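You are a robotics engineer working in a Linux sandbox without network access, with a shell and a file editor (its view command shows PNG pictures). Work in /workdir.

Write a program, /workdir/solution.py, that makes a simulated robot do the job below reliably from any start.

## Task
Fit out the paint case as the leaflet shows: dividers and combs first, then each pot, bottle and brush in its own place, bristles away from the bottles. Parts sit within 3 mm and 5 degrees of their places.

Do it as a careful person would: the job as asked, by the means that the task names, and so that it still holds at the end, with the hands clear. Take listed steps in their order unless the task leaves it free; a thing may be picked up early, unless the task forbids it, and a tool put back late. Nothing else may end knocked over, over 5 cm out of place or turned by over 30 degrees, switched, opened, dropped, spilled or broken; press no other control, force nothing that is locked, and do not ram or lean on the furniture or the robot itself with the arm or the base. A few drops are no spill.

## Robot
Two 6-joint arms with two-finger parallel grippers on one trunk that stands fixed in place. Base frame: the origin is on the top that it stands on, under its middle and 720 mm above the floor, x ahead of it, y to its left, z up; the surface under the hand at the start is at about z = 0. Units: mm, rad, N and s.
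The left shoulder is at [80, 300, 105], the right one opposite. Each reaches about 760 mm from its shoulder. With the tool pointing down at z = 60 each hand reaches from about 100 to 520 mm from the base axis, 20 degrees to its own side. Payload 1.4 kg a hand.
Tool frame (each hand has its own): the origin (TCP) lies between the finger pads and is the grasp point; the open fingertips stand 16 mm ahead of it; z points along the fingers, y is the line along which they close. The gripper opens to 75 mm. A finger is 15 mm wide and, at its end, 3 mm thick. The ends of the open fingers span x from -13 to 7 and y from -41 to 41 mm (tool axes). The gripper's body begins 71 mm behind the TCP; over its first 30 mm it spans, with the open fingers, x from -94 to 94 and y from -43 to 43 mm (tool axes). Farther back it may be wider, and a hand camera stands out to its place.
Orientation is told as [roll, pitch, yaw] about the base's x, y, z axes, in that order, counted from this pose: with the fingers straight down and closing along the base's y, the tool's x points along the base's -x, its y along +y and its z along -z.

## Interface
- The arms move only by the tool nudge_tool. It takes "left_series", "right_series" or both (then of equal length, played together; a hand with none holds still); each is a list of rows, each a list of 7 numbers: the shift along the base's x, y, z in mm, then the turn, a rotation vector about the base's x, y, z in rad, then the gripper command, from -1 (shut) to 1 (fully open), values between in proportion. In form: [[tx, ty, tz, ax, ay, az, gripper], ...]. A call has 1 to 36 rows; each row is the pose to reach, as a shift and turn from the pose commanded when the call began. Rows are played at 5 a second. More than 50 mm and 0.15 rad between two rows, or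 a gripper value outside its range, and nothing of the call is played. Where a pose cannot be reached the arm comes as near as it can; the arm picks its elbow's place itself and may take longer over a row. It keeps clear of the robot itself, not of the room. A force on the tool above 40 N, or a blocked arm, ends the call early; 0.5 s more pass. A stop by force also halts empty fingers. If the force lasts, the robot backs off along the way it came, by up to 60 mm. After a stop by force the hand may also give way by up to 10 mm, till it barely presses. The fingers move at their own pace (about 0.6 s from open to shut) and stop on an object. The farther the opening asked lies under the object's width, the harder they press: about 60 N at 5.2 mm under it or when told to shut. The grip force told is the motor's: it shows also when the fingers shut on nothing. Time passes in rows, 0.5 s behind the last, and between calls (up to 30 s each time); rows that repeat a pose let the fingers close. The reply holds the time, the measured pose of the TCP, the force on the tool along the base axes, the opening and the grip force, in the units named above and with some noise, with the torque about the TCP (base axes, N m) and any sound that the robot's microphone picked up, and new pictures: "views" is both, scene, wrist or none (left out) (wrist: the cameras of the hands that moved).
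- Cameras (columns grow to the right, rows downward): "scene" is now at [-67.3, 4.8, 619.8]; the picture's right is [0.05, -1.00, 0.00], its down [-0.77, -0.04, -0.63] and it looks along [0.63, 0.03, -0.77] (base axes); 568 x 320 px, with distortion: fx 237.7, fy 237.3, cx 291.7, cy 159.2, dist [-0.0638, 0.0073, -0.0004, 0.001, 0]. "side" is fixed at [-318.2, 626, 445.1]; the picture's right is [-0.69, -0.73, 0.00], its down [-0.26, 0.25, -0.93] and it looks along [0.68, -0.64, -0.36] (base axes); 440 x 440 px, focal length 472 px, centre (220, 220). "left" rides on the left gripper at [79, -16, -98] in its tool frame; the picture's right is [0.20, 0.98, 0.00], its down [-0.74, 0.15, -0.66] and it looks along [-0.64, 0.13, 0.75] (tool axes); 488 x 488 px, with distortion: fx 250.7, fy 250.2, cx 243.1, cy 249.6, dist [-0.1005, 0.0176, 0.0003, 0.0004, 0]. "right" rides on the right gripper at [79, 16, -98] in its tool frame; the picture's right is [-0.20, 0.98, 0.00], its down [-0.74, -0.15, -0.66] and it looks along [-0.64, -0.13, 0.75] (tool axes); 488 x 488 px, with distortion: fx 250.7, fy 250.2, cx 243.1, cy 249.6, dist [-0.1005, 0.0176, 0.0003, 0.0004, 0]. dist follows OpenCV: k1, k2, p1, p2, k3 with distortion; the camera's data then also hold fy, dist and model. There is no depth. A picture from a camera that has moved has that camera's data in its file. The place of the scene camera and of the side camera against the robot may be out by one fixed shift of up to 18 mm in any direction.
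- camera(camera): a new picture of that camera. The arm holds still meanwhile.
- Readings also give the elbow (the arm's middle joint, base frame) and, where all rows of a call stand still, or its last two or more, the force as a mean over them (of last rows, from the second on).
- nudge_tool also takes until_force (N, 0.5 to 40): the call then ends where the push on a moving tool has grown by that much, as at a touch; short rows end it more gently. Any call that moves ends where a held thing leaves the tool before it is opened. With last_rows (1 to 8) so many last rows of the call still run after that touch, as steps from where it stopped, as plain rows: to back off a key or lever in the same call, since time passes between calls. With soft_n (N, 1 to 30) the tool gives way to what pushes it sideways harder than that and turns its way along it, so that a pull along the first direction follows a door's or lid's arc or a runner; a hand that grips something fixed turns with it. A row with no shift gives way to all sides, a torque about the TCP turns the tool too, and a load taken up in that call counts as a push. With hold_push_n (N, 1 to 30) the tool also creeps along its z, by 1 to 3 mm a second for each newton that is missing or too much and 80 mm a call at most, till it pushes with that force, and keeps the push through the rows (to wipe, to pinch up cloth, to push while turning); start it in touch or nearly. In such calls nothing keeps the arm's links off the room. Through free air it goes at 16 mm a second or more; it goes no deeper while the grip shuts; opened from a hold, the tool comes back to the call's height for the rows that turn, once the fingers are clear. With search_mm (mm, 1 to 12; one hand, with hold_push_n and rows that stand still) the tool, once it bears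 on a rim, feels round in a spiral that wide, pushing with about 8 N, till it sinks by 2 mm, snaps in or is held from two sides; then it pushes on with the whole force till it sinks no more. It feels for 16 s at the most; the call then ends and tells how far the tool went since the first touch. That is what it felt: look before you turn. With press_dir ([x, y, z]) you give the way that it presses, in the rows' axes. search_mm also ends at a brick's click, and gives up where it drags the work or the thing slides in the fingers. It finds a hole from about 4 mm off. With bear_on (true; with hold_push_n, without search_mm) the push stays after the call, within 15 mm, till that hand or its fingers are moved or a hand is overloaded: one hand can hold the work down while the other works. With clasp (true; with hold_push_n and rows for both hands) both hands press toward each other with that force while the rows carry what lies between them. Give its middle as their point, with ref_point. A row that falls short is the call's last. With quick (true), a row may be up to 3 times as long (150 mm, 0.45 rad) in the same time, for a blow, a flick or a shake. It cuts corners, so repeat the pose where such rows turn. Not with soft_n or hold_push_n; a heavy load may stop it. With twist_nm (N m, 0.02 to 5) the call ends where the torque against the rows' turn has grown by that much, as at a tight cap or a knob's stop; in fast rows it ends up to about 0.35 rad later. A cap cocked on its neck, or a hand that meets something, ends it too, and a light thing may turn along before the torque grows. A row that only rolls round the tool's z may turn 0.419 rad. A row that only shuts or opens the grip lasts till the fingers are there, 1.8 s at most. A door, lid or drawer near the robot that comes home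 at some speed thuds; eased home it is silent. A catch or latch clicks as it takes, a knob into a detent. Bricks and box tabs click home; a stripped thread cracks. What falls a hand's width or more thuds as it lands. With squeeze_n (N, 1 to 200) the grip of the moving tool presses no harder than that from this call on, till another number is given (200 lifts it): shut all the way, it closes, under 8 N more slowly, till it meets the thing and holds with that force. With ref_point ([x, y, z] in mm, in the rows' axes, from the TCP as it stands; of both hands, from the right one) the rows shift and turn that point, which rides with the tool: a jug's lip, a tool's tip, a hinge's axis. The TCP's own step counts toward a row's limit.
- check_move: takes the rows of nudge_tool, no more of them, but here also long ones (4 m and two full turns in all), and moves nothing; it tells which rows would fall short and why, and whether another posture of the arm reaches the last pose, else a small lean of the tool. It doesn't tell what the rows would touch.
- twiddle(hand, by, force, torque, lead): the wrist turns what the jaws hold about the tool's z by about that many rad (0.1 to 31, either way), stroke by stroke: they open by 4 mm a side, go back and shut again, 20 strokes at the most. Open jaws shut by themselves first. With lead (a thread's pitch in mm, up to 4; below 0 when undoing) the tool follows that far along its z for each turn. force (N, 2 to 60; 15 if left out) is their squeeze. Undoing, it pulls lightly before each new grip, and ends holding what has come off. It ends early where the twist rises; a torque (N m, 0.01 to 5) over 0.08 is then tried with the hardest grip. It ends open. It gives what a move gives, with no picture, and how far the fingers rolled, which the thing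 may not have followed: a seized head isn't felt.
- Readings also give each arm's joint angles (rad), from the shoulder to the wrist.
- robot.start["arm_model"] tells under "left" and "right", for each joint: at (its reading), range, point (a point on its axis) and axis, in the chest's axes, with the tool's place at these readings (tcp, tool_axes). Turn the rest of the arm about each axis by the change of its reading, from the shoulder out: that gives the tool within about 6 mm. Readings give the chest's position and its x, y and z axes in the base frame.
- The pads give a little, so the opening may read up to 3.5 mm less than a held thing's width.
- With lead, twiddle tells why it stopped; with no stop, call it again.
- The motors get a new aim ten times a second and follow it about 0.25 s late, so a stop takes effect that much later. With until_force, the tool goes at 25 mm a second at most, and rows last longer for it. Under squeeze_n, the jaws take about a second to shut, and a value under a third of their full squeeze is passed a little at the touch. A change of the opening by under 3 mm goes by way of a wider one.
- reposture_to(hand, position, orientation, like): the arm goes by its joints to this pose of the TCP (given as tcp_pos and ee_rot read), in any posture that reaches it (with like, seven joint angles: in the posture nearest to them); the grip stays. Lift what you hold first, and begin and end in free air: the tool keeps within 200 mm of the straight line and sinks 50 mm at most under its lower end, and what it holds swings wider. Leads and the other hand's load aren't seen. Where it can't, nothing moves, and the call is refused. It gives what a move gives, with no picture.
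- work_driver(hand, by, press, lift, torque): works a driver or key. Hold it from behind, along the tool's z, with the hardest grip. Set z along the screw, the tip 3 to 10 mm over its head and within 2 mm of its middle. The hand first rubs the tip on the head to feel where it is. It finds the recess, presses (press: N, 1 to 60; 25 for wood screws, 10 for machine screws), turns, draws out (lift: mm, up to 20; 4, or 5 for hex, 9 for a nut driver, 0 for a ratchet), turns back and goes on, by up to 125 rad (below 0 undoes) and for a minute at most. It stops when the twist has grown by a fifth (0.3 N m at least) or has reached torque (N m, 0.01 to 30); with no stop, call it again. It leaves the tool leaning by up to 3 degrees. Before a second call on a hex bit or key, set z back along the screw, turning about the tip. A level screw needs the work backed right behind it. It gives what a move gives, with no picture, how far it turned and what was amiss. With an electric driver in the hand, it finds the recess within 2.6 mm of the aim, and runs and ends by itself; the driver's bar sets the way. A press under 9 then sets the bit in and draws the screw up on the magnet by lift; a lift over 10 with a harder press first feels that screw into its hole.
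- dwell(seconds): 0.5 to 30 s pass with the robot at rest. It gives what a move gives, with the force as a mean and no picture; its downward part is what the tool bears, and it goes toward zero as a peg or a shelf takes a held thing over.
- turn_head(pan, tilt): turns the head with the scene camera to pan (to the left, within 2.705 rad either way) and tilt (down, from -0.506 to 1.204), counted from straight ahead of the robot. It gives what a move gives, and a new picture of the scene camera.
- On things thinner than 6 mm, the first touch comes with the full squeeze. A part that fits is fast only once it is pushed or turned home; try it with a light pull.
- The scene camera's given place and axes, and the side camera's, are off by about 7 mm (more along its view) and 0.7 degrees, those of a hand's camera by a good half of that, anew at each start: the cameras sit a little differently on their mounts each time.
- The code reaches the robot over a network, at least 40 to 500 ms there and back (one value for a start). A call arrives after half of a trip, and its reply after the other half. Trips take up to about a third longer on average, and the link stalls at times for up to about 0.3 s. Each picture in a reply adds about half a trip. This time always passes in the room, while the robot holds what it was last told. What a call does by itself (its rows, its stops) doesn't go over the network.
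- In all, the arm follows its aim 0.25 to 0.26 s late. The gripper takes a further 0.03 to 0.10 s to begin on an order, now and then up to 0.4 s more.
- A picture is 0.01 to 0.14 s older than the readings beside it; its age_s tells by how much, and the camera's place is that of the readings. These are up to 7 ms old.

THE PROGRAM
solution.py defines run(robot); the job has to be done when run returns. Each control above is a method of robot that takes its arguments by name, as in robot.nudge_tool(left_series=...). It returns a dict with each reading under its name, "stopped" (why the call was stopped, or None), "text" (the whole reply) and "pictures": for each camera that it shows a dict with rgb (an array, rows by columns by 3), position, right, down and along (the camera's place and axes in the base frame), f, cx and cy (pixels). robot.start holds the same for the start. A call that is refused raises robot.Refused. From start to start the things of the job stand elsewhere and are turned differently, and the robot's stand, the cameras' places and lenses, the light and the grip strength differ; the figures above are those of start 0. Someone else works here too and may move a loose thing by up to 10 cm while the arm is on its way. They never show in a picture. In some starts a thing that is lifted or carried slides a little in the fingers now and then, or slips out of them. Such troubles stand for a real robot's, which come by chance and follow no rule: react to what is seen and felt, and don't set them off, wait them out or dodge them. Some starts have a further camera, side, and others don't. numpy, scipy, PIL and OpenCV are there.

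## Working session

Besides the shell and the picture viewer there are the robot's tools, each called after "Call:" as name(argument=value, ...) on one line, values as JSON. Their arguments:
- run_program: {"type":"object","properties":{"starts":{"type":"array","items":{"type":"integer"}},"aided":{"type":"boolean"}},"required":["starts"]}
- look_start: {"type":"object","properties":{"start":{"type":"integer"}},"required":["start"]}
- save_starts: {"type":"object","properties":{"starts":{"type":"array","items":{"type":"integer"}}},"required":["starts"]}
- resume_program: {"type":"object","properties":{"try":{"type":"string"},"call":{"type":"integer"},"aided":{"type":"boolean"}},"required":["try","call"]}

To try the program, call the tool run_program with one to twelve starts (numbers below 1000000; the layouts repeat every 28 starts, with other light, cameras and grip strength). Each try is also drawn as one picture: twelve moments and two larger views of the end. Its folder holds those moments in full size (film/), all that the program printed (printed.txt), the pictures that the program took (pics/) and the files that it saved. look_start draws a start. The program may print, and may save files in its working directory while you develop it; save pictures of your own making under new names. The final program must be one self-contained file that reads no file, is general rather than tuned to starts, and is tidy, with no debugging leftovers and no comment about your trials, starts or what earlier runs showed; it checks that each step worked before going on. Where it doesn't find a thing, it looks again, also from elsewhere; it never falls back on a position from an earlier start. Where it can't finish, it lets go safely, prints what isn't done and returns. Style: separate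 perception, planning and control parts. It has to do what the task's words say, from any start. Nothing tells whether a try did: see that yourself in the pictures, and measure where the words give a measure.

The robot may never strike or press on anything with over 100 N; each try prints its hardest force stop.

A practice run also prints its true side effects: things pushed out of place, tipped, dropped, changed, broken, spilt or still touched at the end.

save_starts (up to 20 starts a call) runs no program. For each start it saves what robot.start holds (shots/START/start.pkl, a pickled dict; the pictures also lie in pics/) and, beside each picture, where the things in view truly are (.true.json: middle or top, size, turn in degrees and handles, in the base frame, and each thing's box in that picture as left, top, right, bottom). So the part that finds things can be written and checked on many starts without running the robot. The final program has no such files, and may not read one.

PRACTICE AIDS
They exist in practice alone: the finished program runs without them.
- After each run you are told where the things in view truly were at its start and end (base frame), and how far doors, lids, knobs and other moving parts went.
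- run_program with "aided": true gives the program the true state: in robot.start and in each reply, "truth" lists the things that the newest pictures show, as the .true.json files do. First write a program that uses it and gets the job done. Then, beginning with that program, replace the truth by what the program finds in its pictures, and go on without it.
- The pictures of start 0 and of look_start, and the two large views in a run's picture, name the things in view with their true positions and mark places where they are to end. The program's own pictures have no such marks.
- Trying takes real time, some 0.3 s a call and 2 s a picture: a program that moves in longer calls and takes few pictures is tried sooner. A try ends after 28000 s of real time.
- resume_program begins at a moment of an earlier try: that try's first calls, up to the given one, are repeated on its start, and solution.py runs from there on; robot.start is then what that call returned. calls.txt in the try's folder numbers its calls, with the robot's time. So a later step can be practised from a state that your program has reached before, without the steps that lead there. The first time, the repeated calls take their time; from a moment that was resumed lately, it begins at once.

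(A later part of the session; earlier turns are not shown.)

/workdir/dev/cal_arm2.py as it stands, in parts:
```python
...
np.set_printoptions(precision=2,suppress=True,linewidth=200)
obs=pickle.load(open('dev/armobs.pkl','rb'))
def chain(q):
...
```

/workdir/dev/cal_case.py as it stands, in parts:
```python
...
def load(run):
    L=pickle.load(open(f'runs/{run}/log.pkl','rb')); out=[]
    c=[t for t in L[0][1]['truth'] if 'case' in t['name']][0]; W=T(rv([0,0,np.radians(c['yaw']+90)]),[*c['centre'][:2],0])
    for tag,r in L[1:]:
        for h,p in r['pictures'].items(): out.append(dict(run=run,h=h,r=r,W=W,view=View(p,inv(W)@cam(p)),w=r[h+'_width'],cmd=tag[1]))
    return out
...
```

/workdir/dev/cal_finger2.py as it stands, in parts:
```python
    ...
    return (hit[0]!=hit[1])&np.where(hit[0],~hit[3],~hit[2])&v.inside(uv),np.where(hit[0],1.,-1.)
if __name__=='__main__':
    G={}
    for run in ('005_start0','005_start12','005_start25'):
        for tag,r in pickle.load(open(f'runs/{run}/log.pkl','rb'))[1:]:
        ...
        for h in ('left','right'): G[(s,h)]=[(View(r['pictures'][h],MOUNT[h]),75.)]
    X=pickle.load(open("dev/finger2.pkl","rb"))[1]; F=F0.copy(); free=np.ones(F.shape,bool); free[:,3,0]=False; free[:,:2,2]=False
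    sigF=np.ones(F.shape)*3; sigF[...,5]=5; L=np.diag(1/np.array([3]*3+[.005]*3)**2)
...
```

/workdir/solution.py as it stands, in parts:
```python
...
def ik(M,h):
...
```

```bash
cd /workdir; mkdir -p src
cat > src/10_geometry.py <<'E'
"""Fits out the paint case: dividers, combs, pots, bottles and brushes.

Parts of the program:
  geometry    frames, the arm's kinematics and the shapes of the things
  perception  finds the things in pictures and calibrates the arms on the case
  planning    chooses hands, grips, viewpoints and clear paths
  control     moves the arms, grips, and feels the parts into their places
  job         the order of work, its checks and its second attempts

Units are mm, rad and N. Poses are 4 x 4 matrices. The case's frame has its origin
under its middle, x towards its back wall and y to the left.
"""
import itertools

import cv2
import numpy as np
from scipy.optimize import least_squares
from scipy.spatial import ConvexHull
from scipy.spatial.transform import Rotation

# =============================================================================
# Geometry: frames
# =============================================================================

X, Y, Z = np.eye(3)


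def rot(vector):
    """The rotation matrix of a rotation vector."""
    return cv2.Rodrigues(np.asarray(vector, float))[0]


def rotvec(matrix):
    return Rotation.from_matrix(matrix[:3, :3]).as_rotvec()


def frame(position=(0, 0, 0), rotation=np.eye(3)):
    pose = np.eye(4)
    pose[:3, :3], pose[:3, 3] = rotation, position
    return pose


def planar(x, y, yaw=0.0, z=0.0):
    return frame((x, y, z), rot(yaw * Z))


def heading(pose):
    return np.arctan2(pose[1, 0] - pose[0, 1], pose[0, 0] + pose[1, 1])


def inverse(pose):
    return frame(-pose[:3, :3].T @ pose[:3, 3], pose[:3, :3].T)


def apply(pose, points):
    return np.asarray(points) @ pose[:3, :3].T + pose[:3, 3]


def twist(motion, pivot=(0, 0, 0)):
    """A shift motion[:3] and a turn motion[3:] about the pivot."""
    turn = rot(motion[3:])
    return frame(np.add(pivot, motion[:3]) - turn @ pivot, turn)


def difference(a, b):
    """Shift and rotation vector that lead from pose a to pose b."""
    return np.r_[b[:3, 3] - a[:3, 3], rotvec(b[:3, :3] @ a[:3, :3].T)]


def between(a, b, share):
    return twist(difference(a, b) * share, a[:3, 3]) @ a


def norm(vectors):
    return np.linalg.norm(vectors, axis=-1)


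def unit(vectors):
    return vectors / np.maximum(norm(vectors), 1e-9)[..., None]


def grid(*axes):
    return np.stack(np.meshgrid(*axes, indexing="ij"), -1).reshape(-1, len(axes)).astype(float)


def spread(a, b, spacing):
    """Evenly spaced points on the line from a to b, short of its ends."""
    a, b = np.asarray(a, float), np.asarray(b, float)
    count = max(1, int(norm(b - a) / spacing))
    return a + (b - a) * ((np.arange(count) + 0.5) / count)[:, None]


# =============================================================================
# Geometry: the arms (the right one mirrors the left one)
# =============================================================================

HANDS = ("left", "right")
MIRROR = {"left": np.eye(4), "right": np.diag([1.0, -1, 1, 1])}
ARM_BASE = np.array([60.0, 300, 105])
SHOULDER_OUT, UPPER_ARM, FOREARM, ELBOW_BEND, WRIST_LINK = 20.0, 264.0, 252.3, 0.24, 74.0
TCP_FROM_WRIST = np.array([44.0, 0, 166.3])
JOINT_RANGE = np.array([[-2.583, 3.019], [-1.536, 2.059], [0.3, 3.054],
                        [-1.536, 1.536], [0.035, 3.107], [-2.059, 2.059]])
JOINT_STIFFNESS = np.array([80.0, 80, 80, 10, 10, 10]) * 1000  # N mm / rad
FULL_OPENING = 75.0
POINTING_DOWN = np.diag([-1.0, 1, -1])
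CAMERA_MOUNT = {"left": frame((78.62, -16.31, -97.6), rot((-0.5995, -0.4881, 1.3036))),
                "right": frame((78.62, 16.31, -97.6), rot((-0.5149, -0.6325, 1.6899)))}


def chain(q, hand):
    """The tool's pose, and a point on each joint's axis."""
    swing = rot(-q[0] * Z)
    pitch = np.cumsum(q[1:4]) - (0, ELBOW_BEND, 0)
    links = np.c_[np.sin(pitch), np.zeros(3), np.cos(pitch)] * [[UPPER_ARM], [FOREARM], [WRIST_LINK]]
    joints = ARM_BASE + np.cumsum(np.vstack([0 * X, SHOULDER_OUT * X, links, 0 * X]), 0) @ swing.T
    turn = swing @ rot(pitch[2] * Y) @ rot((np.pi / 2 - q[4]) * X) @ rot(-q[5] * Z)
    mirror = MIRROR[hand]
    return mirror @ frame(joints[5] + turn @ TCP_FROM_WRIST, turn) @ mirror, apply(mirror, joints)


def forward(q, hand):
    return chain(q, hand)[0]


def joint_angles(pose, hand):
    """The elbow-up posture for a tool pose, or None beyond the arm's length."""
    pose = MIRROR[hand] @ pose @ MIRROR[hand]
    across, along = pose[:3, 0], pose[:3, 2]
    wrist = pose[:3, 3] - pose[:3, :3] @ TCP_FROM_WRIST - ARM_BASE
    azimuth = np.arctan2(wrist[1], wrist[0])
    outward = np.array([np.cos(azimuth), np.sin(azimuth), 0])
    sideways = np.array([-outward[1], outward[0], 0])
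    pitch = np.arctan2(along @ outward, along[2]) % (2 * np.pi)
    front = np.sin(pitch) * Z - np.cos(pitch) * outward
    u = wrist @ outward - SHOULDER_OUT - WRIST_LINK * np.sin(pitch)
    v = wrist[2] - WRIST_LINK * np.cos(pitch)
    cosine = (u * u + v * v - UPPER_ARM ** 2 - FOREARM ** 2) / (2 * UPPER_ARM * FOREARM)
    if abs(cosine) >= 1:
        return None
    bend = np.arccos(cosine)
    shoulder = np.arctan2(u, v) - np.arctan2(FOREARM * np.sin(bend), UPPER_ARM + FOREARM * cosine)
    elbow = bend + ELBOW_BEND
    return np.array([-azimuth, shoulder, elbow, pitch - shoulder - elbow,
                     np.arccos(np.clip(-along @ sideways, -1, 1)),
                     np.arctan2(pose[:3, 1] @ front, -across @ front)])


def joint_margin(q):
    return -1.0 if q is None else min((q - JOINT_RANGE[:, 0]).min(), (JOINT_RANGE[:, 1] - q).min())


def hand_pose(position, yaw=0.0, lean=0.0, roll=0.0):
    """A pose with the fingers down, leaning towards the direction yaw."""
    return frame(position, rot(yaw * Z) @ rot(-lean * Y) @ rot(roll * X) @ POINTING_DOWN)

E
cat > src/20_shapes.py <<'E'

# =============================================================================
# Geometry: shapes
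# =============================================================================

class Solid:
    """A union of convex pieces, each given by the outward planes of its faces."""

    def __init__(self, corner_sets):
        self.corner_sets = [np.asarray(corners, float) for corners in corner_sets]
        faces = [np.unique(ConvexHull(corners).equations.round(6), axis=0) for corners in self.corner_sets]
        most = max(map(len, faces))
        self.planes = np.array([np.resize(planes, (most, 4)) for planes in faces])
        corners = np.vstack(self.corner_sets)
        self.low, self.high = corners.min(0), corners.max(0)
        self.middle, self.radius = (self.low + self.high) / 2, norm(self.high - self.low) / 2

    def distance(self, points):
        """Distance from the surface, negative inside; it errs on the short side."""
        levels = self.planes[..., :3] @ points.T + self.planes[..., 3:]
        return levels.max(1).min(0)

    def hides(self, eye, points, grow=-0.05):
        """Whether the solid, grown by so much, lies between the eye and each point."""
        rate = self.planes[..., :3] @ (points - eye).T
        room = grow - self.planes[..., :3] @ eye - self.planes[..., 3]
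        reach = room[..., None] / np.where(np.abs(rate) < 1e-9, 1e-9, rate)
        enter = np.where(rate <= -1e-9, reach, -np.inf).max(1)
        leave = np.where(rate > -1e-9, reach, np.inf).min(1)
        return ((enter < leave) & (enter < 1) & (leave > 0)).any(0)

    def cloud(self, spacing=12.0):
        """Points that cover the edges and faces, for collision tests."""
        points = []
        for corners in self.corner_sets:
            for a, b, c in corners[ConvexHull(corners).simplices]:
                steps = int(max(norm(b - a), norm(c - a), norm(c - b)) / spacing * 2) + 1
                weights = grid(*[np.linspace(0, 1, steps + 1)] * 2)
                points.append(a + weights[weights.sum(1) < 1.001] @ (b - a, c - a))
        points = np.vstack(points)
        points = points[np.argsort(-norm(points - self.middle))]
        first = np.unique(np.floor((points - self.middle) / spacing), axis=0, return_index=True)[1]
        return np.vstack([points[first], *[c for c in self.corner_sets if len(c) <= 8]])


class Blocks(Solid):
    """Boxes with boxes cut out of them, each as ((x0, x1), (y0, y1), (z0, z1))."""

    def __init__(self, boxes, cuts=(), rings=(), spacing=3.0):
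        boxes, cuts = (np.array(b, float).reshape(-1, 3, 2) for b in (boxes, cuts))
        self.marks = [np.unique(np.r_[boxes[:, axis].ravel(), cuts[:, axis].ravel()]) for axis in range(3)]
        self.filled = np.zeros([len(marks) + 1 for marks in self.marks], bool)
        for group, value in ((boxes, True), (cuts, False)):
            for box in group:
                self.filled[tuple(slice(*(np.searchsorted(m, span) + 1)) for m, span in zip(self.marks, box))] = value
        super().__init__([grid(*box) for box in self._pieces()])
        rows = [np.hstack([point, unit(b - a), *normals]) for a, b, *normals in self._edges()
                for point in spread(a, b, spacing)]
        for x, y, z, radius in rings:
            rows += [np.hstack([(x, y, z) + radius * out, np.cross(Z, out), Z, Z]) for out in circle(36)]
        self.edge_points = np.array(rows).reshape(-1, 4, 3).transpose(1, 0, 2)

    def _pieces(self):
        left = self.filled.copy()
        while left.any():
            low = np.array(np.unravel_index(left.argmax(), left.shape))
            high = low + 1
            for step in np.eye(3, dtype=int):
                while self.filled[tuple(map(slice, low, high + step))].all():
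                    high = high + step
            left[tuple(map(slice, low, high))] = False
            yield [(marks[a - 1], marks[b - 1]) for marks, a, b in zip(self.marks, low, high)]

    def _edges(self):
        """Each edge's ends and the normals of its two faces; those are zero in an inner corner."""
        for a in range(3):
            b, c = (a + 1) % 3, (a + 2) % 3
            cells = self.filled.transpose(a, b, c)
            codes = cells[:, :-1, :-1] + cells[:, 1:, :-1] * 2 + cells[:, :-1, 1:] * 4 + cells[:, 1:, 1:] * 8
            for j, k in np.ndindex(codes.shape[1:]):
                changes = np.flatnonzero(np.diff(codes[:, j, k]))
                for start, end in zip(changes, changes[1:]):
                    code = int(codes[end, j, k])
                    if bin(code).count("1") % 2:
                        edge = np.zeros((4, 3))
                        edge[:2, a] = self.marks[a][[start, end]]
                        edge[:2, b], edge[:2, c] = self.marks[b][j], self.marks[c][k]
                        edge[2, b], edge[3, c] = {1: (1, 1), 2: (-1, 1), 4: (1, -1), 8: (-1, -1)}.get(code, (0, 0))
                        yield edge

    def edges(self, eye):
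        """Points and directions of the edges that the eye sees."""
        points, directions = self.edge_points[:2]
        seen = ~self.hides(eye, points)
        return points[seen], directions[seen]


def circle(count, phase=0.0):
    angles = phase + np.arange(count) * 2 * np.pi / count
    return np.c_[np.cos(angles), np.sin(angles), np.zeros(count)]


class Turned(Solid):
    """A body of revolution about z, from convex runs of (radius, z), with the rings drawn on it."""

    def __init__(self, runs, rings, spacing=2.5):
        super().__init__([np.vstack([r * circle(16) + z * Z for r, z in run]) for run in runs])
        self.runs, self.spacing = runs, spacing
        outward = [circle(max(8, int(2 * np.pi * radius / spacing))) for radius, _ in rings]
        self.ring_points = np.vstack([radius * out + z * Z for (radius, z), out in zip(rings, outward)])
        self.ring_directions = np.cross(Z, np.vstack(outward))

    def edges(self, eye):
        points, directions = [self.ring_points], [self.ring_directions]
        bearing = np.arctan2(eye[1], eye[0])
        for run in self.runs:
            for (r0, z0), (r1, z1) in zip(run, run[1:]):
                cosine = (r0 + (r1 - r0) / (z1 - z0) * (eye[2] - z0)) / max(norm(eye[:2]), 1e-6)
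                for side in (-1, 1) if abs(cosine) < 1 else ():
                    out = circle(1, bearing + side * np.arccos(cosine))[0]
                    a, b = r0 * out + z0 * Z, r1 * out + z1 * Z
                    points.append(spread(a, b, self.spacing))
                    directions.append(np.tile(unit(b - a), (len(points[-1]), 1)))
        points, directions = np.vstack(points), np.vstack(directions)
        seen = ~self.hides(eye, points)
        return points[seen], directions[seen]

E
python - <<'E'
import numpy as np,sys
exec(open('/workdir/src/10_geometry.py').read()); exec(open('/workdir/src/20_shapes.py').read())
rng=np.random.default_rng(0)
for h in HANDS:
  for i in range(3):
    q=np.array([.3,.4,1.3,1.2,1.5,.2])+rng.normal(0,.3,6); print(np.abs(joint_angles(forward(q,h),h)-q).max())
sys.path.insert(0,'/workdir/dev'); import kin
print(kin.ik(forward(q,'right'),'right')-q)
E
```

```text
0.6169570329456909
0.42479558760834624
0.21021990617850736
0.6109060420558119
0.5321170740820296
0.6132236254239529
[-1.78676518e-16 -2.22044605e-16  4.44089210e-16  0.00000000e+00
  0.00000000e+00 -1.11022302e-16]
```

```bash
cd /workdir; sed -i 's/np.arctan2(pose\[:3, 1\] @ front, -across @ front)/np.arctan2(-pose[:3, 1] @ front, -across @ front)/' src/10_geometry.py
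python - <<'E'
import cv2,numpy as np
P='runs/006_start0/pics/'
def z(f,x,y,w,h,s): 
    im=cv2.imread(P+f+'.png')[::-1,::-1]; return cv2.resize(im[y:y+h,x:x+w],None,fx=s,fy=s,interpolation=cv2.INTER_CUBIC)
a=np.hstack([z('092_right',190,320,120,140,5),z('118_right',90,270,170,140,5)])
b=z('032_left',20,300,290,170,5)
cv2.imwrite('v/a.png',np.vstack([a,b]))
E
```

```text
(no output)
```

View /workdir/v/a.png

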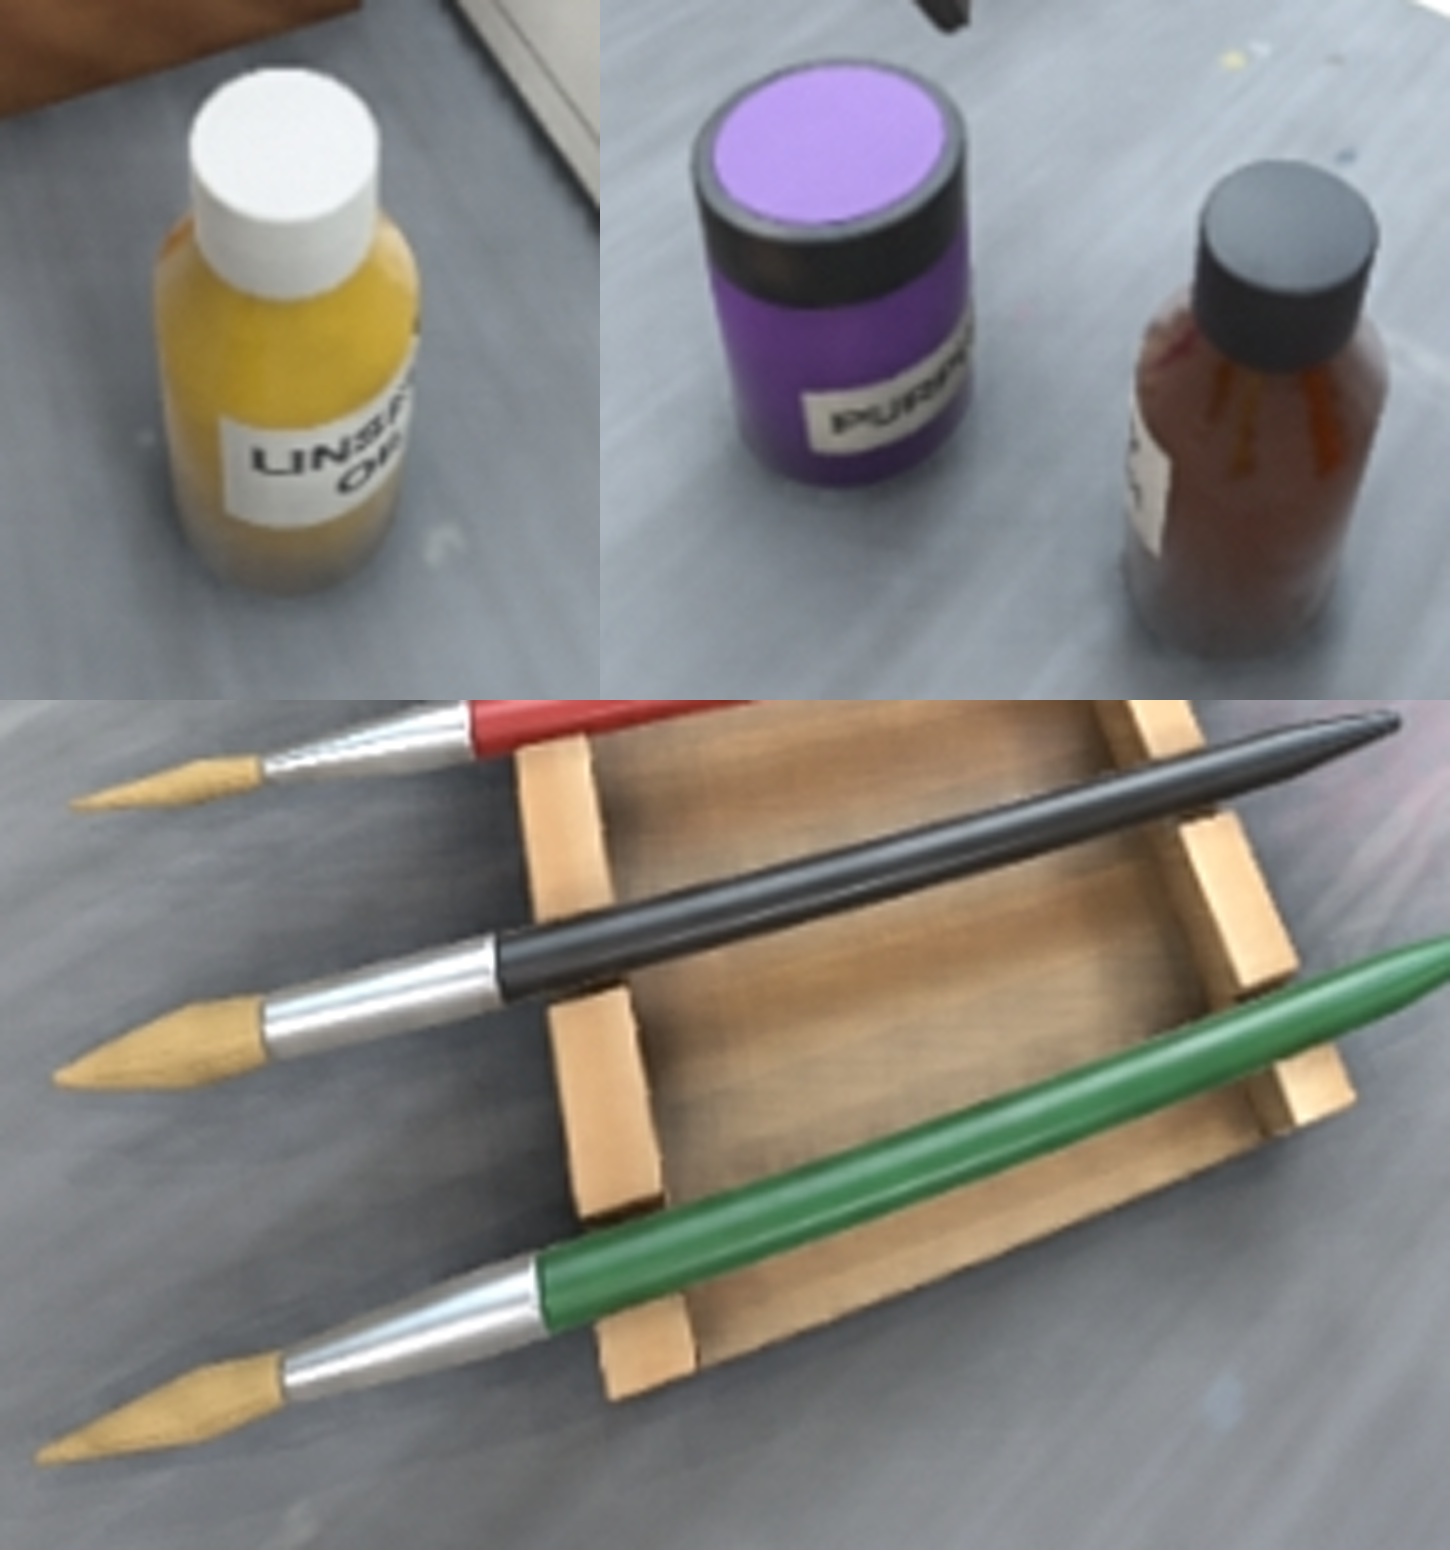

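```bash
cd /workdir; cat > src/40_view.py <<'E'

# =============================================================================
# Perception: pictures and edge fits
# =============================================================================

class View:
    """A picture, its camera, and the solids that stand in front of what is looked for."""

    def __init__(self, picture, pose, blinds=()):
        self.rgb, self.pose, self.blinds = picture["rgb"], pose, list(blinds)
        self.focal = np.array([picture["f"], picture.get("fy", picture["f"])])
        self.centre = np.array([picture["cx"], picture["cy"]])
        self.distortion = np.array(picture.get("dist", np.zeros(5)), float)
        self.size = np.array(self.rgb.shape[1::-1])
        self.tone = cv2.GaussianBlur(np.sqrt(self.rgb.astype(np.float32) + 8) * 16, (0, 0), 0.6)
        self.maps = {}

    @property
    def eye(self):
        return self.pose[:3, 3]

    def project(self, points):
        """Pixels of points; those outside the lens's field land far off the picture."""
        local = (points - self.eye) @ self.pose[:3, :3]
        depth = np.maximum(local[..., 2], 1e-3)
        x, y = local[..., 0] / depth, local[..., 1] / depth
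        square = np.minimum(x * x + y * y, 3.5)
        k1, k2, p1, p2 = self.distortion[:4]
        gain = 1 + k1 * square + k2 * square * square
        near = square < 3.5
        bent = np.stack([x * gain + near * (2 * p1 * x * y + p2 * (square + 2 * x * x)),
                         y * gain + near * (2 * p2 * x * y + p1 * (square + 2 * y * y))], -1)
        return np.clip(bent * self.focal + self.centre, -1e4, 1e4)

    def rays(self, pixels):
        matrix = np.array([[self.focal[0], 0, self.centre[0]], [0, self.focal[1], self.centre[1]], [0, 0, 1]])
        flat = cv2.undistortPointsIter(np.asarray(pixels, float).reshape(-1, 1, 2), matrix, self.distortion,
                                       None, None, (cv2.TERM_CRITERIA_COUNT, 20, 0))[:, 0]
        return np.c_[flat, np.ones(len(flat))] @ self.pose[:3, :3].T

    def at_height(self, pixels, z):
        rays = self.rays(pixels)
        return self.eye + rays * ((z - self.eye[2]) / np.minimum(rays[:, 2], -1e-3))[:, None]

    def contains(self, pixels, border=3):
        return ((pixels > border) & (pixels < self.size - 1 - border)).all(-1)

    def sees(self, points):
        seen = self.contains(self.project(points))
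        for shape, pose, grow in self.blinds:
            back = inverse(pose)
            seen[seen] = ~shape.hides(apply(back, self.eye), apply(back, points[seen]), grow)
        return seen

    def normals(self, points, directions):
        """Pixels of edge points, the edges' normals there, and their length in pixels per mm."""
        pixels = self.project(points)
        along = (self.project(points + 0.05 * directions) - pixels) / 0.05
        return pixels, unit(along)[:, ::-1] * (1, -1), norm(along)


def sample(image, pixels):
    """The image at pixels given as rows x columns x 2."""
    return cv2.remap(image, pixels.astype(np.float32), None, cv2.INTER_LINEAR, borderMode=cv2.BORDER_REPLICATE)


def find_edges(image, pixels, normals, reach, rising=None):
    """Offset along each normal of the likeliest edge, and its strength (0 where there is none).

    Where rising is +1 or -1, only edges that get brighter or darker along the normal count.
    """
    step = 0.5 if reach <= 4 else 1.0
    offsets = np.arange(-reach - 2 * step, reach + 2.1 * step, step)
    line = pixels[:, None] + offsets[:, None] * normals[:, None]
    along = normals[:, None, ::-1] * (1, -1)
    profile = np.mean([sample(image, line + shift * along) for shift in (-1.5, 0, 1.5)], 0)
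    slope = np.atleast_3d(profile[:, 2:] - profile[:, :-2]) / (2 * step)
    strength = np.sqrt((slope ** 2).mean(2))
    before, middle, after = strength[:, :-2], strength[:, 1:-1], strength[:, 2:]
    peak = (middle >= before) & (middle > after) & (middle > 1.5)
    if rising is not None:
        peak &= slope[:, 1:-1].sum(2) * rising[:, None] >= 0
    merit = peak * middle / (middle + 5) * np.exp(-0.5 * (offsets[2:-2] / (0.7 * reach)) ** 2)
    best = np.arange(len(pixels)), merit.argmax(1)
    a, b, c, found = before[best], middle[best], after[best], peak[best]
    return offsets[2:-2][best[1]] + found * step * 0.5 * (a - c) / np.minimum(a - 2 * b + c, -1e-6), b * found


def visible_edges(view, shape, pose):
    """The shape's edge points and directions, in its own frame, that the view should show."""
    points, directions = shape.edges(apply(inverse(pose), view.eye))
    placed = apply(pose, points)
    length = view.normals(placed, directions @ pose[:3, :3].T)[2]
    keep = view.sees(placed) & (length * norm(placed - view.eye) > 0.2 * view.focal[0])
    return points[keep], directions[keep]


def edge_equations(view, pose, points, directions, reach, pivot, image=None, rising=None):
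    """How each edge point moves in the picture with a twist, how far it should, and its weight."""
    placed = apply(pose, points)
    pixels, normals, _ = view.normals(placed, directions @ pose[:3, :3].T)
    offsets, strength = find_edges(view.tone if image is None else image, pixels, normals, reach, rising)
    slope = np.stack([((view.project(placed + 0.01 * axis) - pixels) * normals).sum(1) for axis in (X, Y, Z)], 1) / 0.01
    return np.c_[slope, np.cross(placed - pivot, slope)], offsets, strength / (strength + 5) * view.contains(pixels)

E
cat > dev/lib.py <<'E'
import glob,pickle,sys,json,os,time
for _f in sorted(glob.glob('/workdir/src/*.py')): exec(compile(open(_f).read(),_f,'exec'))
np.set_printoptions(precision=2,suppress=True,linewidth=200)
def readpose(r,h): return frame(r[h+'_tcp_pos'],Rotation.from_euler('xyz',r[h+'_ee_rot']).as_matrix()@POINTING_DOWN)
def campose(p):
    u,_,v=np.linalg.svd(np.array([p['right'],p['down'],p['along']]).T); return frame(p['position'],u@v)
def draw(view,P,im=None,col=(0,255,0),sc=2):
    if im is None: im=cv2.resize(view.rgb[...,::-1],None,fx=sc,fy=sc,interpolation=cv2.INTER_CUBIC)
    for u in view.project(P):
        if view.contains(u,0): cv2.circle(im,tuple(int(round(v)) for v in ((u+.5)*sc-.5)*16),14,col,-1,cv2.LINE_AA,4)
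    return im
def mont(ims,cols,out='v/a.png'):
    H=max(i.shape[0] for i in ims);W=max(i.shape[1] for i in ims)
    ims=[cv2.copyMakeBorder(np.ascontiguousarray(i),0,H-i.shape[0],0,W-i.shape[1],0) for i in ims]
    while len(ims)%cols: ims.append(ims[0]*0)
    cv2.imwrite(out,np.vstack([np.hstack(ims[i:i+cols]) for i in range(0,len(ims),cols)]))
E
cat > dev/ba_parts.py <<'E'
exec(open('dev/lib.py').read())
obs=pickle.load(open('dev/armobs.pkl','rb')); FX=pickle.load(open('dev/finger2.pkl','rb'))[1]
cal={}
for h in HANDS:
    O=[o for o in obs if o['run']=='005_start0' and o['h']==h]; m=twist(FX[('005_start0',h)],CAMERA_MOUNT[h][:3,3])@CAMERA_MOUNT[h]
    def res(x):
        R=[difference(forward(o['j']+x[:6],h)@twist(x[6:12])@m@inverse(CAMERA_MOUNT[h]),o['W']@planar(*x[12:])@o['C']@inverse(CAMERA_MOUNT[h]))*[1,1,1,200,200,200] for o in O]
        return np.r_[np.ravel(R),x/np.r_[[.05]*6,[1]*3,[.007]*3,.3,.3,.005]]
    s=least_squares(res,np.zeros(15),x_scale='jac'); x=s.x; print(h,x[:6]*57.3,x[6:],s.fun[:-15].std()); cal[h]=(x[:6],twist(x[6:12])@m)
def fingers(w):
    return Solid([[(x,sg*(w/2+y),z) for z,x0,t in st for x in (x0,8) for y in (0,t)] for sg in (-1,1) for st in (((15.5,-4,2.4),(-12,-26,7.4)),((-12,-26,7.4),(-50,-50,24),(-72,-55,26)))]+[grid((-70,9),(-48,48),(-60,-130))])
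L=pickle.load(open('runs/006_start0/log.pkl','rb')); V=[]
for tag,r in L[1:]:
    for h,p in r['pictures'].items():
        q=joint_angles(campose(p)@inverse(CAMERA_MOUNT[h]),h); Tt=forward(q+cal[h][0],h)
        V.append(View(p,Tt@cal[h][1],[(fingers(75),Tt,3)]))
truth=L[0][1]['truth']
def tp(name,k=0,z=0,dyaw=0):
    t=[t for t in truth if name in t['name']][k]; return planar(*t['centre'][:2],np.radians(t['yaw']+dyaw),z)
def ba(name,make,par,pose,views,free6=(3,3,2,.01,.01,.03),reaches=(7,5,4,3,2.5,2,2,2),show=4,sigv=(1.2,.004),fixed=()):
    names=[k for k in par if k not in fixed]; par=dict(par); p0=dict(par); mv=[np.zeros(6) for v in views]; mo=np.zeros(6); pose0=pose
    for it,reach in enumerate(reaches):
        shape=make(type('P',(),par)); sh=[make(type('P',(),dict(par,**{k:par[k]+1e-3}))) for k in names]
        n=len(names); N=n+6+6*len(views); H=np.diag(np.r_[[1/9.]*n,1/np.array(free6)**2,np.tile([sigv[0]**-2]*3+[sigv[1]**-2]*3,len(views))])
        x=np.r_[[par[k]-p0[k] for k in names],mo,np.ravel(mv)]; b=-H@x; qs=[]; ims=[]; c=pose0[:3,3]
        for i,v in enumerate(views):
            M=twist(mv[i],v.eye)@twist(mo,c)@pose0; eye=apply(inverse(M),v.eye)
            def allpts(s):
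                s.hides=lambda e,p,grow=0:np.zeros(len(p),bool); out=s.edges(eye); del s.hides; return out
            P,D=allpts(shape); W=apply(M,P); ok=~shape.hides(eye,P)&v.sees(W)&(v.normals(W,D@M[:3,:3].T)[2]*norm(W-v.eye)>50)
            if ok.sum()<20: continue
            J,off,w=edge_equations(v,M,P[ok],D[ok],reach,c); Jv=np.c_[J[:,:3],np.cross(W[ok]-v.eye,J[:,:3])]; Jp=[]
            for s in sh:
                Q=allpts(s)[0]; Jp.append((((Q-P)[ok]/1e-3)@M[:3,:3].T*J[:,:3]).sum(1) if len(Q)==len(P) else 0*off)
            A=np.zeros((len(off),N)); A[:,:n]=np.array(Jp).T*(it>=2); A[:,n:n+6]=J; A[:,n+6+6*i:n+12+6*i]=Jv
            qs.append(np.mean((np.abs(off)<.8)&(w>0))); w=w/(1+(off/max(.5,reach*.4))**2)**2; H+=(A.T*w)@A; b+=(A.T*w)@off
            if it==len(reaches)-1:
                im=draw(v,W[ok],sc=3); u=v.project(W[ok])*3; lo=np.maximum(u.min(0)-30,0).astype(int); hi=(u.max(0)+30).astype(int); ims.append(im[lo[1]:hi[1],lo[0]:hi[0]][::-1,::-1])
        d=np.linalg.solve(H,b)
        for k,e in zip(names,d): par[k]+=e*1.3
        mo=mo+d[n:n+6]; mv=np.array(mv)+d[n+6:].reshape(-1,6)
    print(name,{k:round(float(v),2) for k,v in par.items()},'\n  pose',mo*[1,1,1,57.3,57.3,57.3],'q',np.array(qs),'viewcorr',np.abs(mv).mean(0)*[1,1,1,57.3,57.3,57.3]); return ims,twist(mo,c)@pose0
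if __name__=='__main__':
    ims=[]
    long=lambda p:Blocks([[(-p.t,p.t),(-139,139),(0,30)]],[[(-9,9),(k*45-p.nw/2,k*45+p.nw/2),(p.nz,40)] for k in range(-2,3)])
    def longs(p):
        return Blocks([[(-p.t,p.t),(-139,139),(0,30)],[(-p.sx,-p.g),(-p.sy,p.sy),(-5,p.sz)],[(p.g,p.sx),(-p.sy,p.sy),(-5,p.sz)],[(-p.sx,p.sx),(-p.sy,p.sy),(-5,0)]],[[(-p.t,p.t),(k*45-p.nw/2,k*45+p.nw/2),(p.nz,40)] for k in range(-2,3)])
    ims+=ba('long',longs,dict(t=2.51,nw=7.5,nz=15.1,sx=15.1,sy=30.1,sz=7.1,g=3.2),tp('long',0,5,90),V[16:30])[0][1:3]
    comb=lambda p:Blocks([[(-p.L,p.L),(-p.t,p.t),(0,p.H)]],[[(k*p.p-p.nw/2,k*p.p+p.nw/2),(-9,9),(p.nz,40)] for k in (-1.5,-.5,.5,1.5)])
    ims+=ba('comb',comb,dict(L=48.1,t=6.1,H=30.1,p=24.,nw=11.,nz=21.1),tp('comb',0,0,90),V[16:30])[0][-2:]
    def rack(p):
        return Blocks([[(-p.px,p.px),(-p.py,p.py),(0,p.pz)]],[[(-50,50),(k*p.p-p.g,k*p.p+p.g),(5,40)] for k in range(-2,3)])
    def rackd(p):
        b=[[(-p.px,p.px),(-p.py,p.py),(0,5)]]; ys=[-p.py]+[k*p.p+s*p.g for k in range(-2,3) for s in (-1,1)]+[p.py]
        b+=[[(-p.px,p.px),(ys[2*i],ys[2*i+1]),(5,p.pz)] for i in range(6)]
        for k in range(-2,3):
            y=(k*p.p-2.5,k*p.p+2.5); b+=[[(-p.L,p.nx-p.nw/2),y,(5,35)],[(p.nx+p.nw/2,p.L),y,(5,35)],[(-p.L,p.L),y,(p.nz,35)]]
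        return Blocks(b)
    ims+=ba('rack',rackd,dict(px=31.1,py=83.1,pz=12.1,p=36.,g=3.2,L=33.55,nx=-18.6,nw=7.5,nz=20.1),tp('short',2,0,90),V[0:8])[0][1:3]
    mont(ims,2)
E
time python dev/ba_parts.py
```

```text
left [-0.54  0.28  0.23  0.83 -0.16  2.34] [-0.98 -0.56 -0.59  0.   -0.    0.   -0.14  0.12  0.  ] 0.8004454784646906
right [-0.94  1.17 -0.68  2.11 -0.07  0.1 ] [-0.84  0.73 -0.75 -0.    0.   -0.   -0.56 -0.38 -0.01] 0.9457966570423882
long {'t': 2.37, 'nw': 6.31, 'nz': 14.65, 'sx': 15.99, 'sy': 29.89, 'sz': 8.39, 'g': 3.41} 
  pose [-0.95 -0.76  1.63 -0.15 -0.08 -0.34] q [0.83 0.74 0.96 0.98 0.72 0.88 0.72 0.86 0.73 0.72 0.7  0.96 0.71 0.8 ] viewcorr [0.44 0.78 0.28 0.11 0.09 0.13]
comb {'L': 48.55, 't': 5.89, 'H': 30.05, 'p': 24.4, 'nw': 11.19, 'nz': 21.14} 
  pose [-1.08 -0.33 -0.23  0.11  0.71  0.34] q [0.89 0.52 0.36 0.47 0.39 0.46 0.23 0.43 0.92 0.26 0.92] viewcorr [0.31 0.35 0.22 0.04 0.04 0.03]
rack {'px': 31.36, 'py': 82.74, 'pz': 13.5, 'p': 36.08, 'g': 2.67, 'L': 33.99, 'nx': -18.8, 'nw': 7.71, 'nz': 21.43} 
  pose [-0.31  0.86  0.03 -0.35 -0.37  0.01] q [0.5  0.28 0.59 0.32 0.49 0.42 0.43 0.54] viewcorr [0.6  0.45 0.79 0.12 0.03 0.07]
real	0m19.413s
user	0m24.698s
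sys	0m0.537s
```

View /workdir/v/a.png

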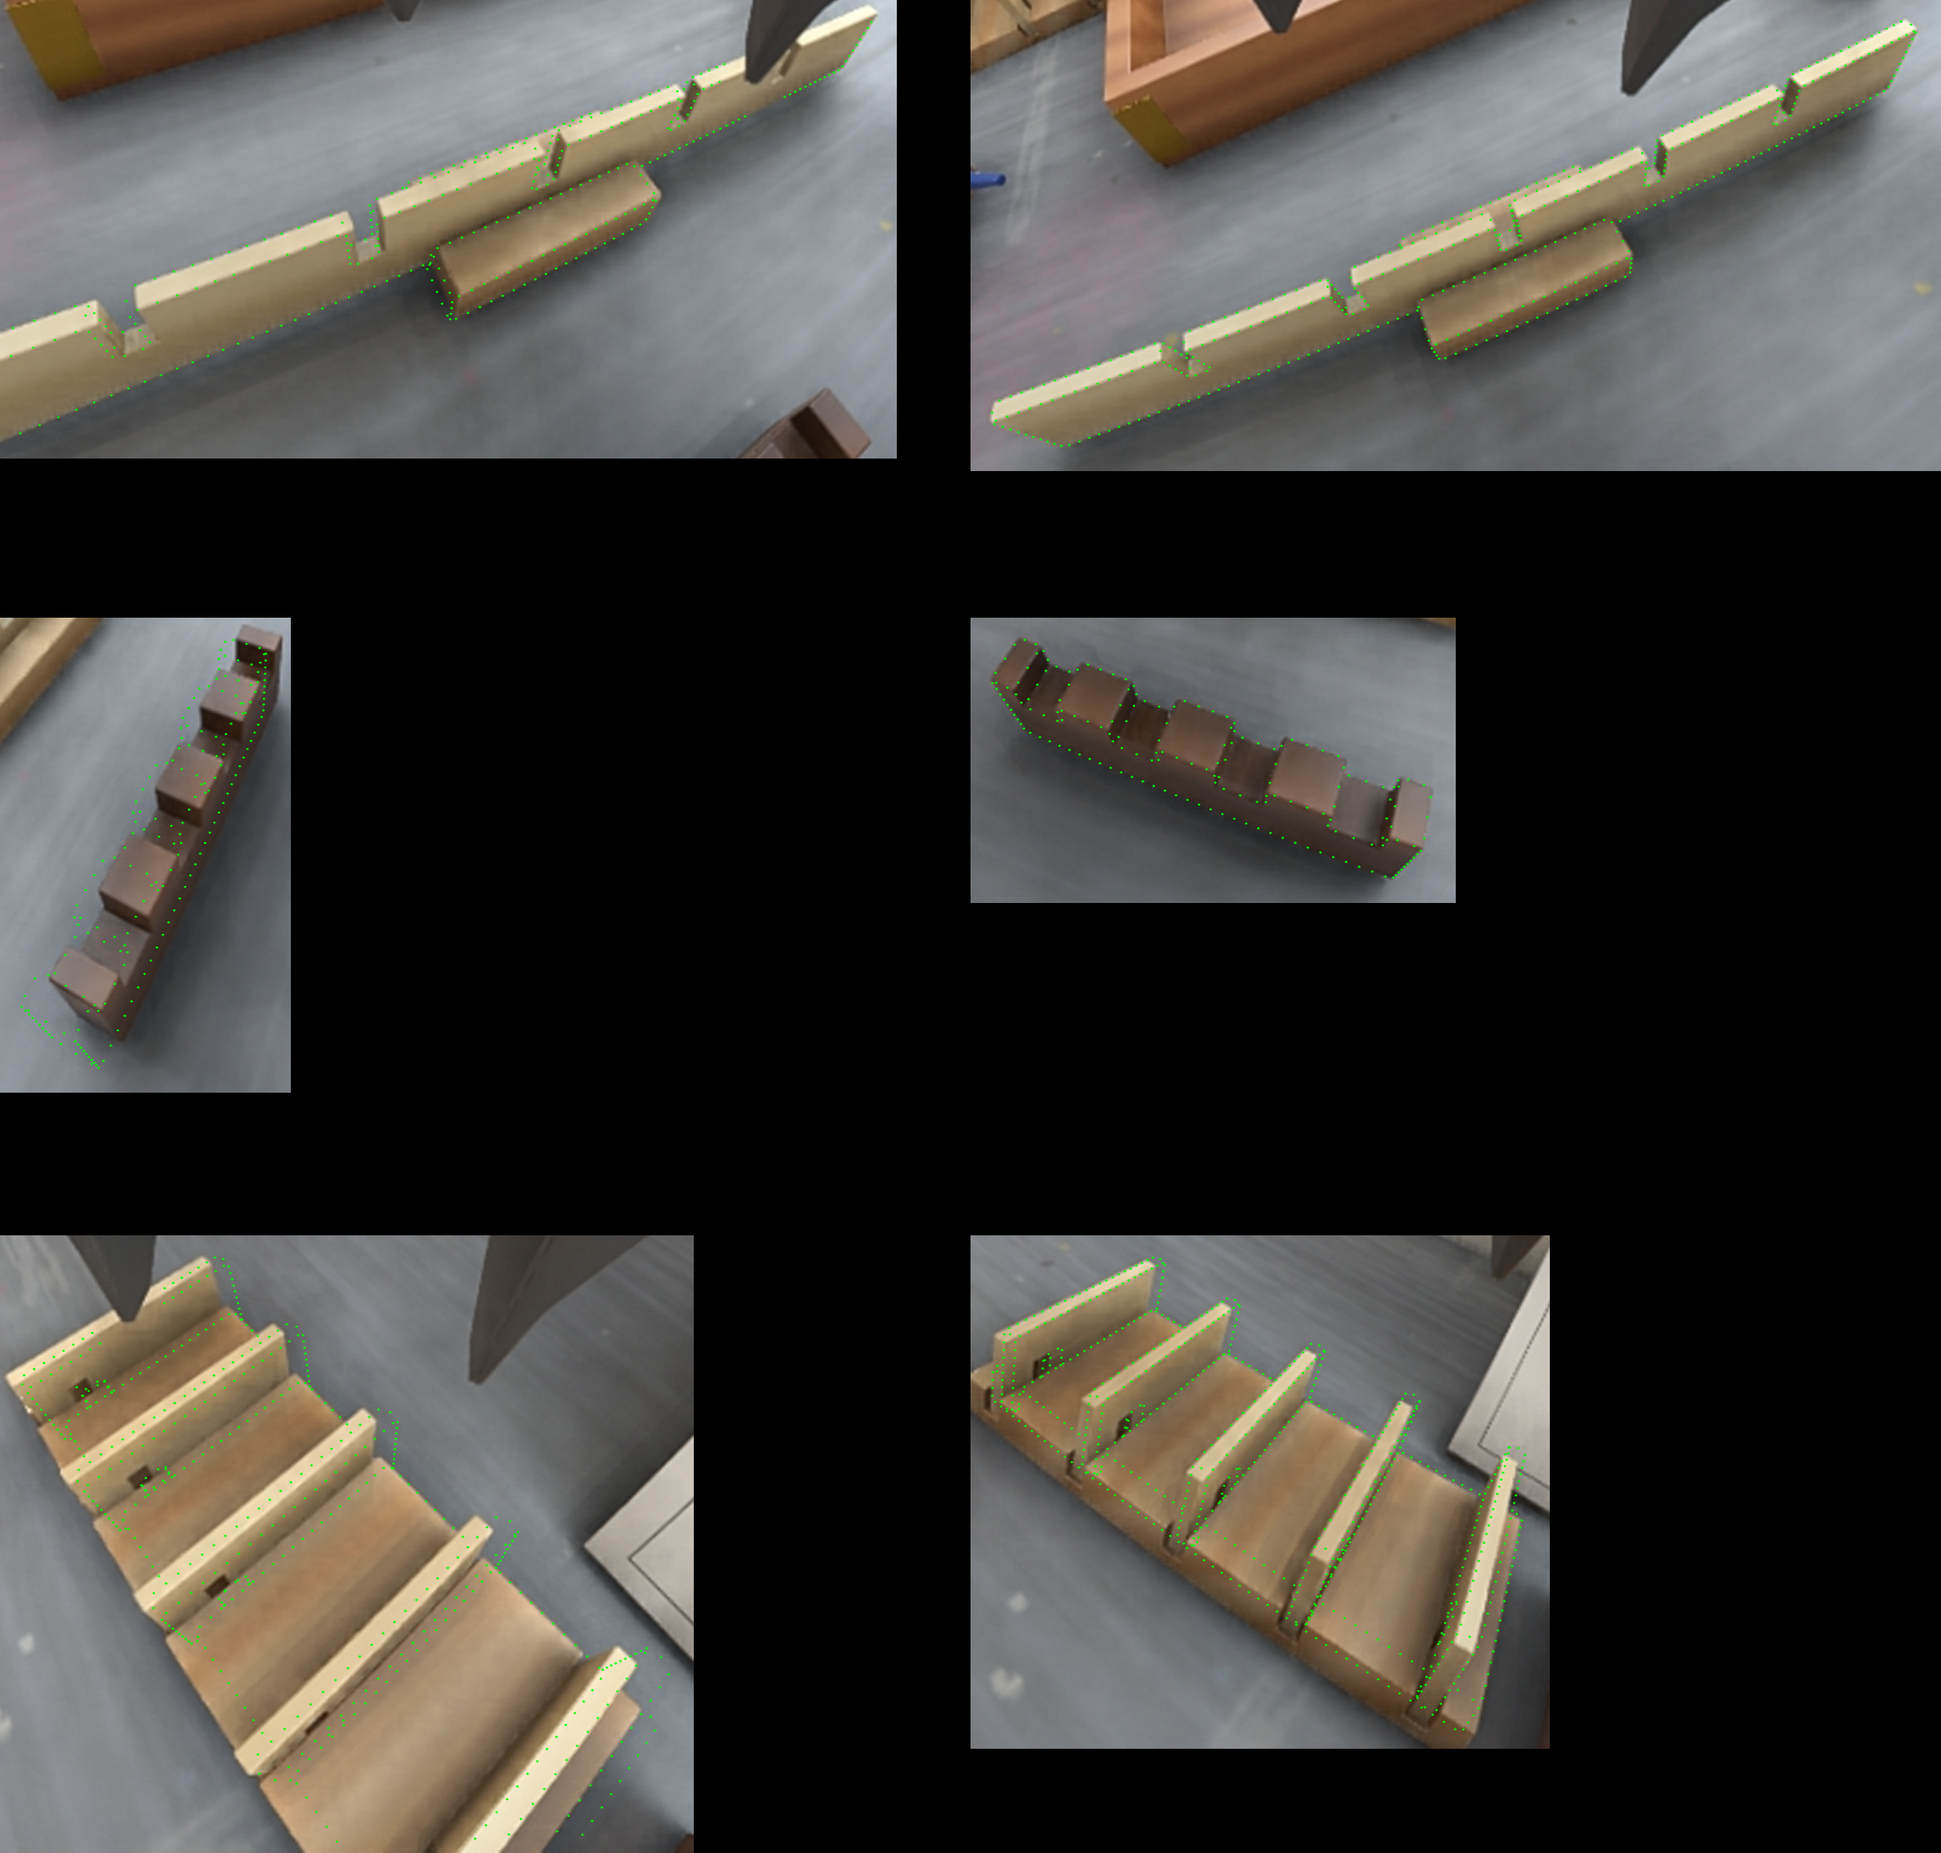

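```bash
cd /workdir; cat >> src/40_view.py <<'E'

def edge_maps(view, bins=12):
    """For each direction, how clearly the picture shows an edge across it, from 0 to 1."""
    if "edges" not in view.maps:
        gx, gy = (cv2.Sobel(view.tone, -1, *order) / 8 for order in ((1, 0), (0, 1)))
        xx, xy, yy = (gx * gx).mean(2), (gx * gy).mean(2), (gy * gy).mean(2)
        maps = []
        for c, s in circle(2 * bins)[:bins, :2].astype(np.float32):
            across = np.maximum(xx * c * c + 2 * xy * c * s + yy * s * s, 0)
            clear = np.maximum(np.sqrt(across) - np.sqrt(np.maximum(xx + yy - across, 0)) - 0.5, 0)
            maps.append(cv2.GaussianBlur(clear / (clear + 4), (0, 0), 0.8))
        view.maps["edges"] = np.array(maps)
    return view.maps["edges"]


def look_up(maps, pixels, layers=0):
    cells = np.clip(np.rint(pixels).astype(int), 0, np.array(maps.shape[:0:-1]) - 1)
    return maps[layers, cells[..., 1], cells[..., 0]]


def edge_score(view, pixels, normals):
    maps = edge_maps(view)
    layers = np.rint(np.arctan2(normals[..., 1], normals[..., 0]) / np.pi * len(maps)).astype(int) % len(maps)
    return look_up(maps, pixels, layers).mean(-1)

E
python - <<'E'
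s=open('dev/ba_parts.py').read()
s=s.replace("    for it,reach in enumerate(reaches):\n        shape=make(type('P',(),par));","""    shape=make(type('P',(),par))
    for i,v in enumerate(views):
        P,D=visible_edges(v,shape,pose)
        if len(P)<20: continue
        G=grid(np.arange(-9,9.1,.75),np.arange(-9,9.1,.75),[-2,0,2]); W=apply(pose,P[::2]); n=v.normals(W,D[::2]@pose[:3,:3].T)[1]
        mv[i][:3]=G[edge_score(v,v.project(W+G[:,None]),n).argmax()]
    for it,reach in enumerate(reaches):
        shape=make(type('P',(),par));""").replace("reaches=(7,5,4,3,2.5,2,2,2)","reaches=(4,4,4,3,3,2.5,2,2,2)").replace("sigv=(1.2,.004)","sigv=(3,.006)")
s=s.replace("return ims,twist(mo,c)@pose0","print(np.array([(apply(twist(m,v.eye)@twist(mo,c),c)-c) for m,v in zip(mv,views)]).T); return ims,twist(mo,c)@pose0")
open('dev/ba_parts.py','w').write(s)
E
time python dev/ba_parts.py
```

```text
left [-0.54  0.28  0.23  0.83 -0.16  2.34] [-0.98 -0.56 -0.59  0.   -0.    0.   -0.14  0.12  0.  ] 0.8004454784646906
right [-0.94  1.17 -0.68  2.11 -0.07  0.1 ] [-0.84  0.73 -0.75 -0.    0.   -0.   -0.56 -0.38 -0.01] 0.9457966570423882
long {'t': 2.35, 'nw': 6.15, 'nz': 14.65, 'sx': 15.92, 'sy': 29.88, 'sz': 8.53, 'g': 3.45} 
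  pose [-1.41 -2.64  1.94 -0.26 -0.19 -0.4 ] q [0.84 0.93 0.96 0.99 0.95 0.91 0.86 0.95 0.95 0.93 0.97 0.96 0.97 0.96] viewcorr [0.58 0.9  0.55 0.12 0.15 0.13]
[[-0.63 -0.78 -1.27 -2.3  -1.88 -0.15 -2.4  -0.61 -1.62 -3.48 -1.62 -1.45 -2.37 -1.32]
 [-1.59 -3.   -2.46  0.18 -3.89 -1.64 -3.74 -2.67 -4.32 -3.1  -5.17 -1.16 -5.28 -2.08]
 [ 1.1   1.9   2.13  1.93  2.9   2.6   2.29  2.86  3.25  2.79  3.61  1.76  3.67  1.65]]
comb {'L': 47.91, 't': 5.81, 'H': 29.92, 'p': 24.06, 'nw': 11.06, 'nz': 20.85} 
  pose [-2.37 -2.58  1.95 -0.    0.36  0.18] q [0.85 0.83 0.81 0.95 0.9  0.94 0.93 0.89 0.95 0.9  0.91 0.92] viewcorr [0.55 0.94 0.54 0.07 0.11 0.12]
[[-1.87 -1.39 -1.99 -3.64 -2.69 -2.37 -3.16 -2.37 -2.53 -4.23 -2.43 -2.31 -3.36 -2.27]
 [-1.7  -2.92 -2.2   0.59 -3.57 -2.58 -3.45 -2.58 -4.23 -2.67 -4.89 -0.97 -5.02 -2.  ]
 [ 1.65  2.43  1.58  2.14  2.36  1.95  1.52  1.95  3.41  2.7   3.52  1.98  3.6   1.78]]
rack {'px': 32.45, 'py': 86.31, 'pz': 13.34, 'p': 37.02, 'g': 3.59, 'L': 34.36, 'nx': -18.92, 'nw': 5.98, 'nz': 20.48} 
  pose [-2.34  2.82 -4.9   0.72  0.41  0.51] q [0.73 0.86 0.74 0.78 0.83 0.86 0.74 0.86] viewcorr [1.2  1.93 1.38 0.09 0.08 0.1 ]
[[-1.96 -3.8  -2.22 -4.2  -3.3   0.14 -2.28 -4.53]
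 [ 0.22  5.81  4.1   1.9   5.59  0.8   1.46  7.  ]
 [-6.54 -6.35 -5.19 -6.58 -6.28 -5.47 -6.27 -6.87]]
real	0m21.947s
user	0m26.515s
sys	0m1.315s
```

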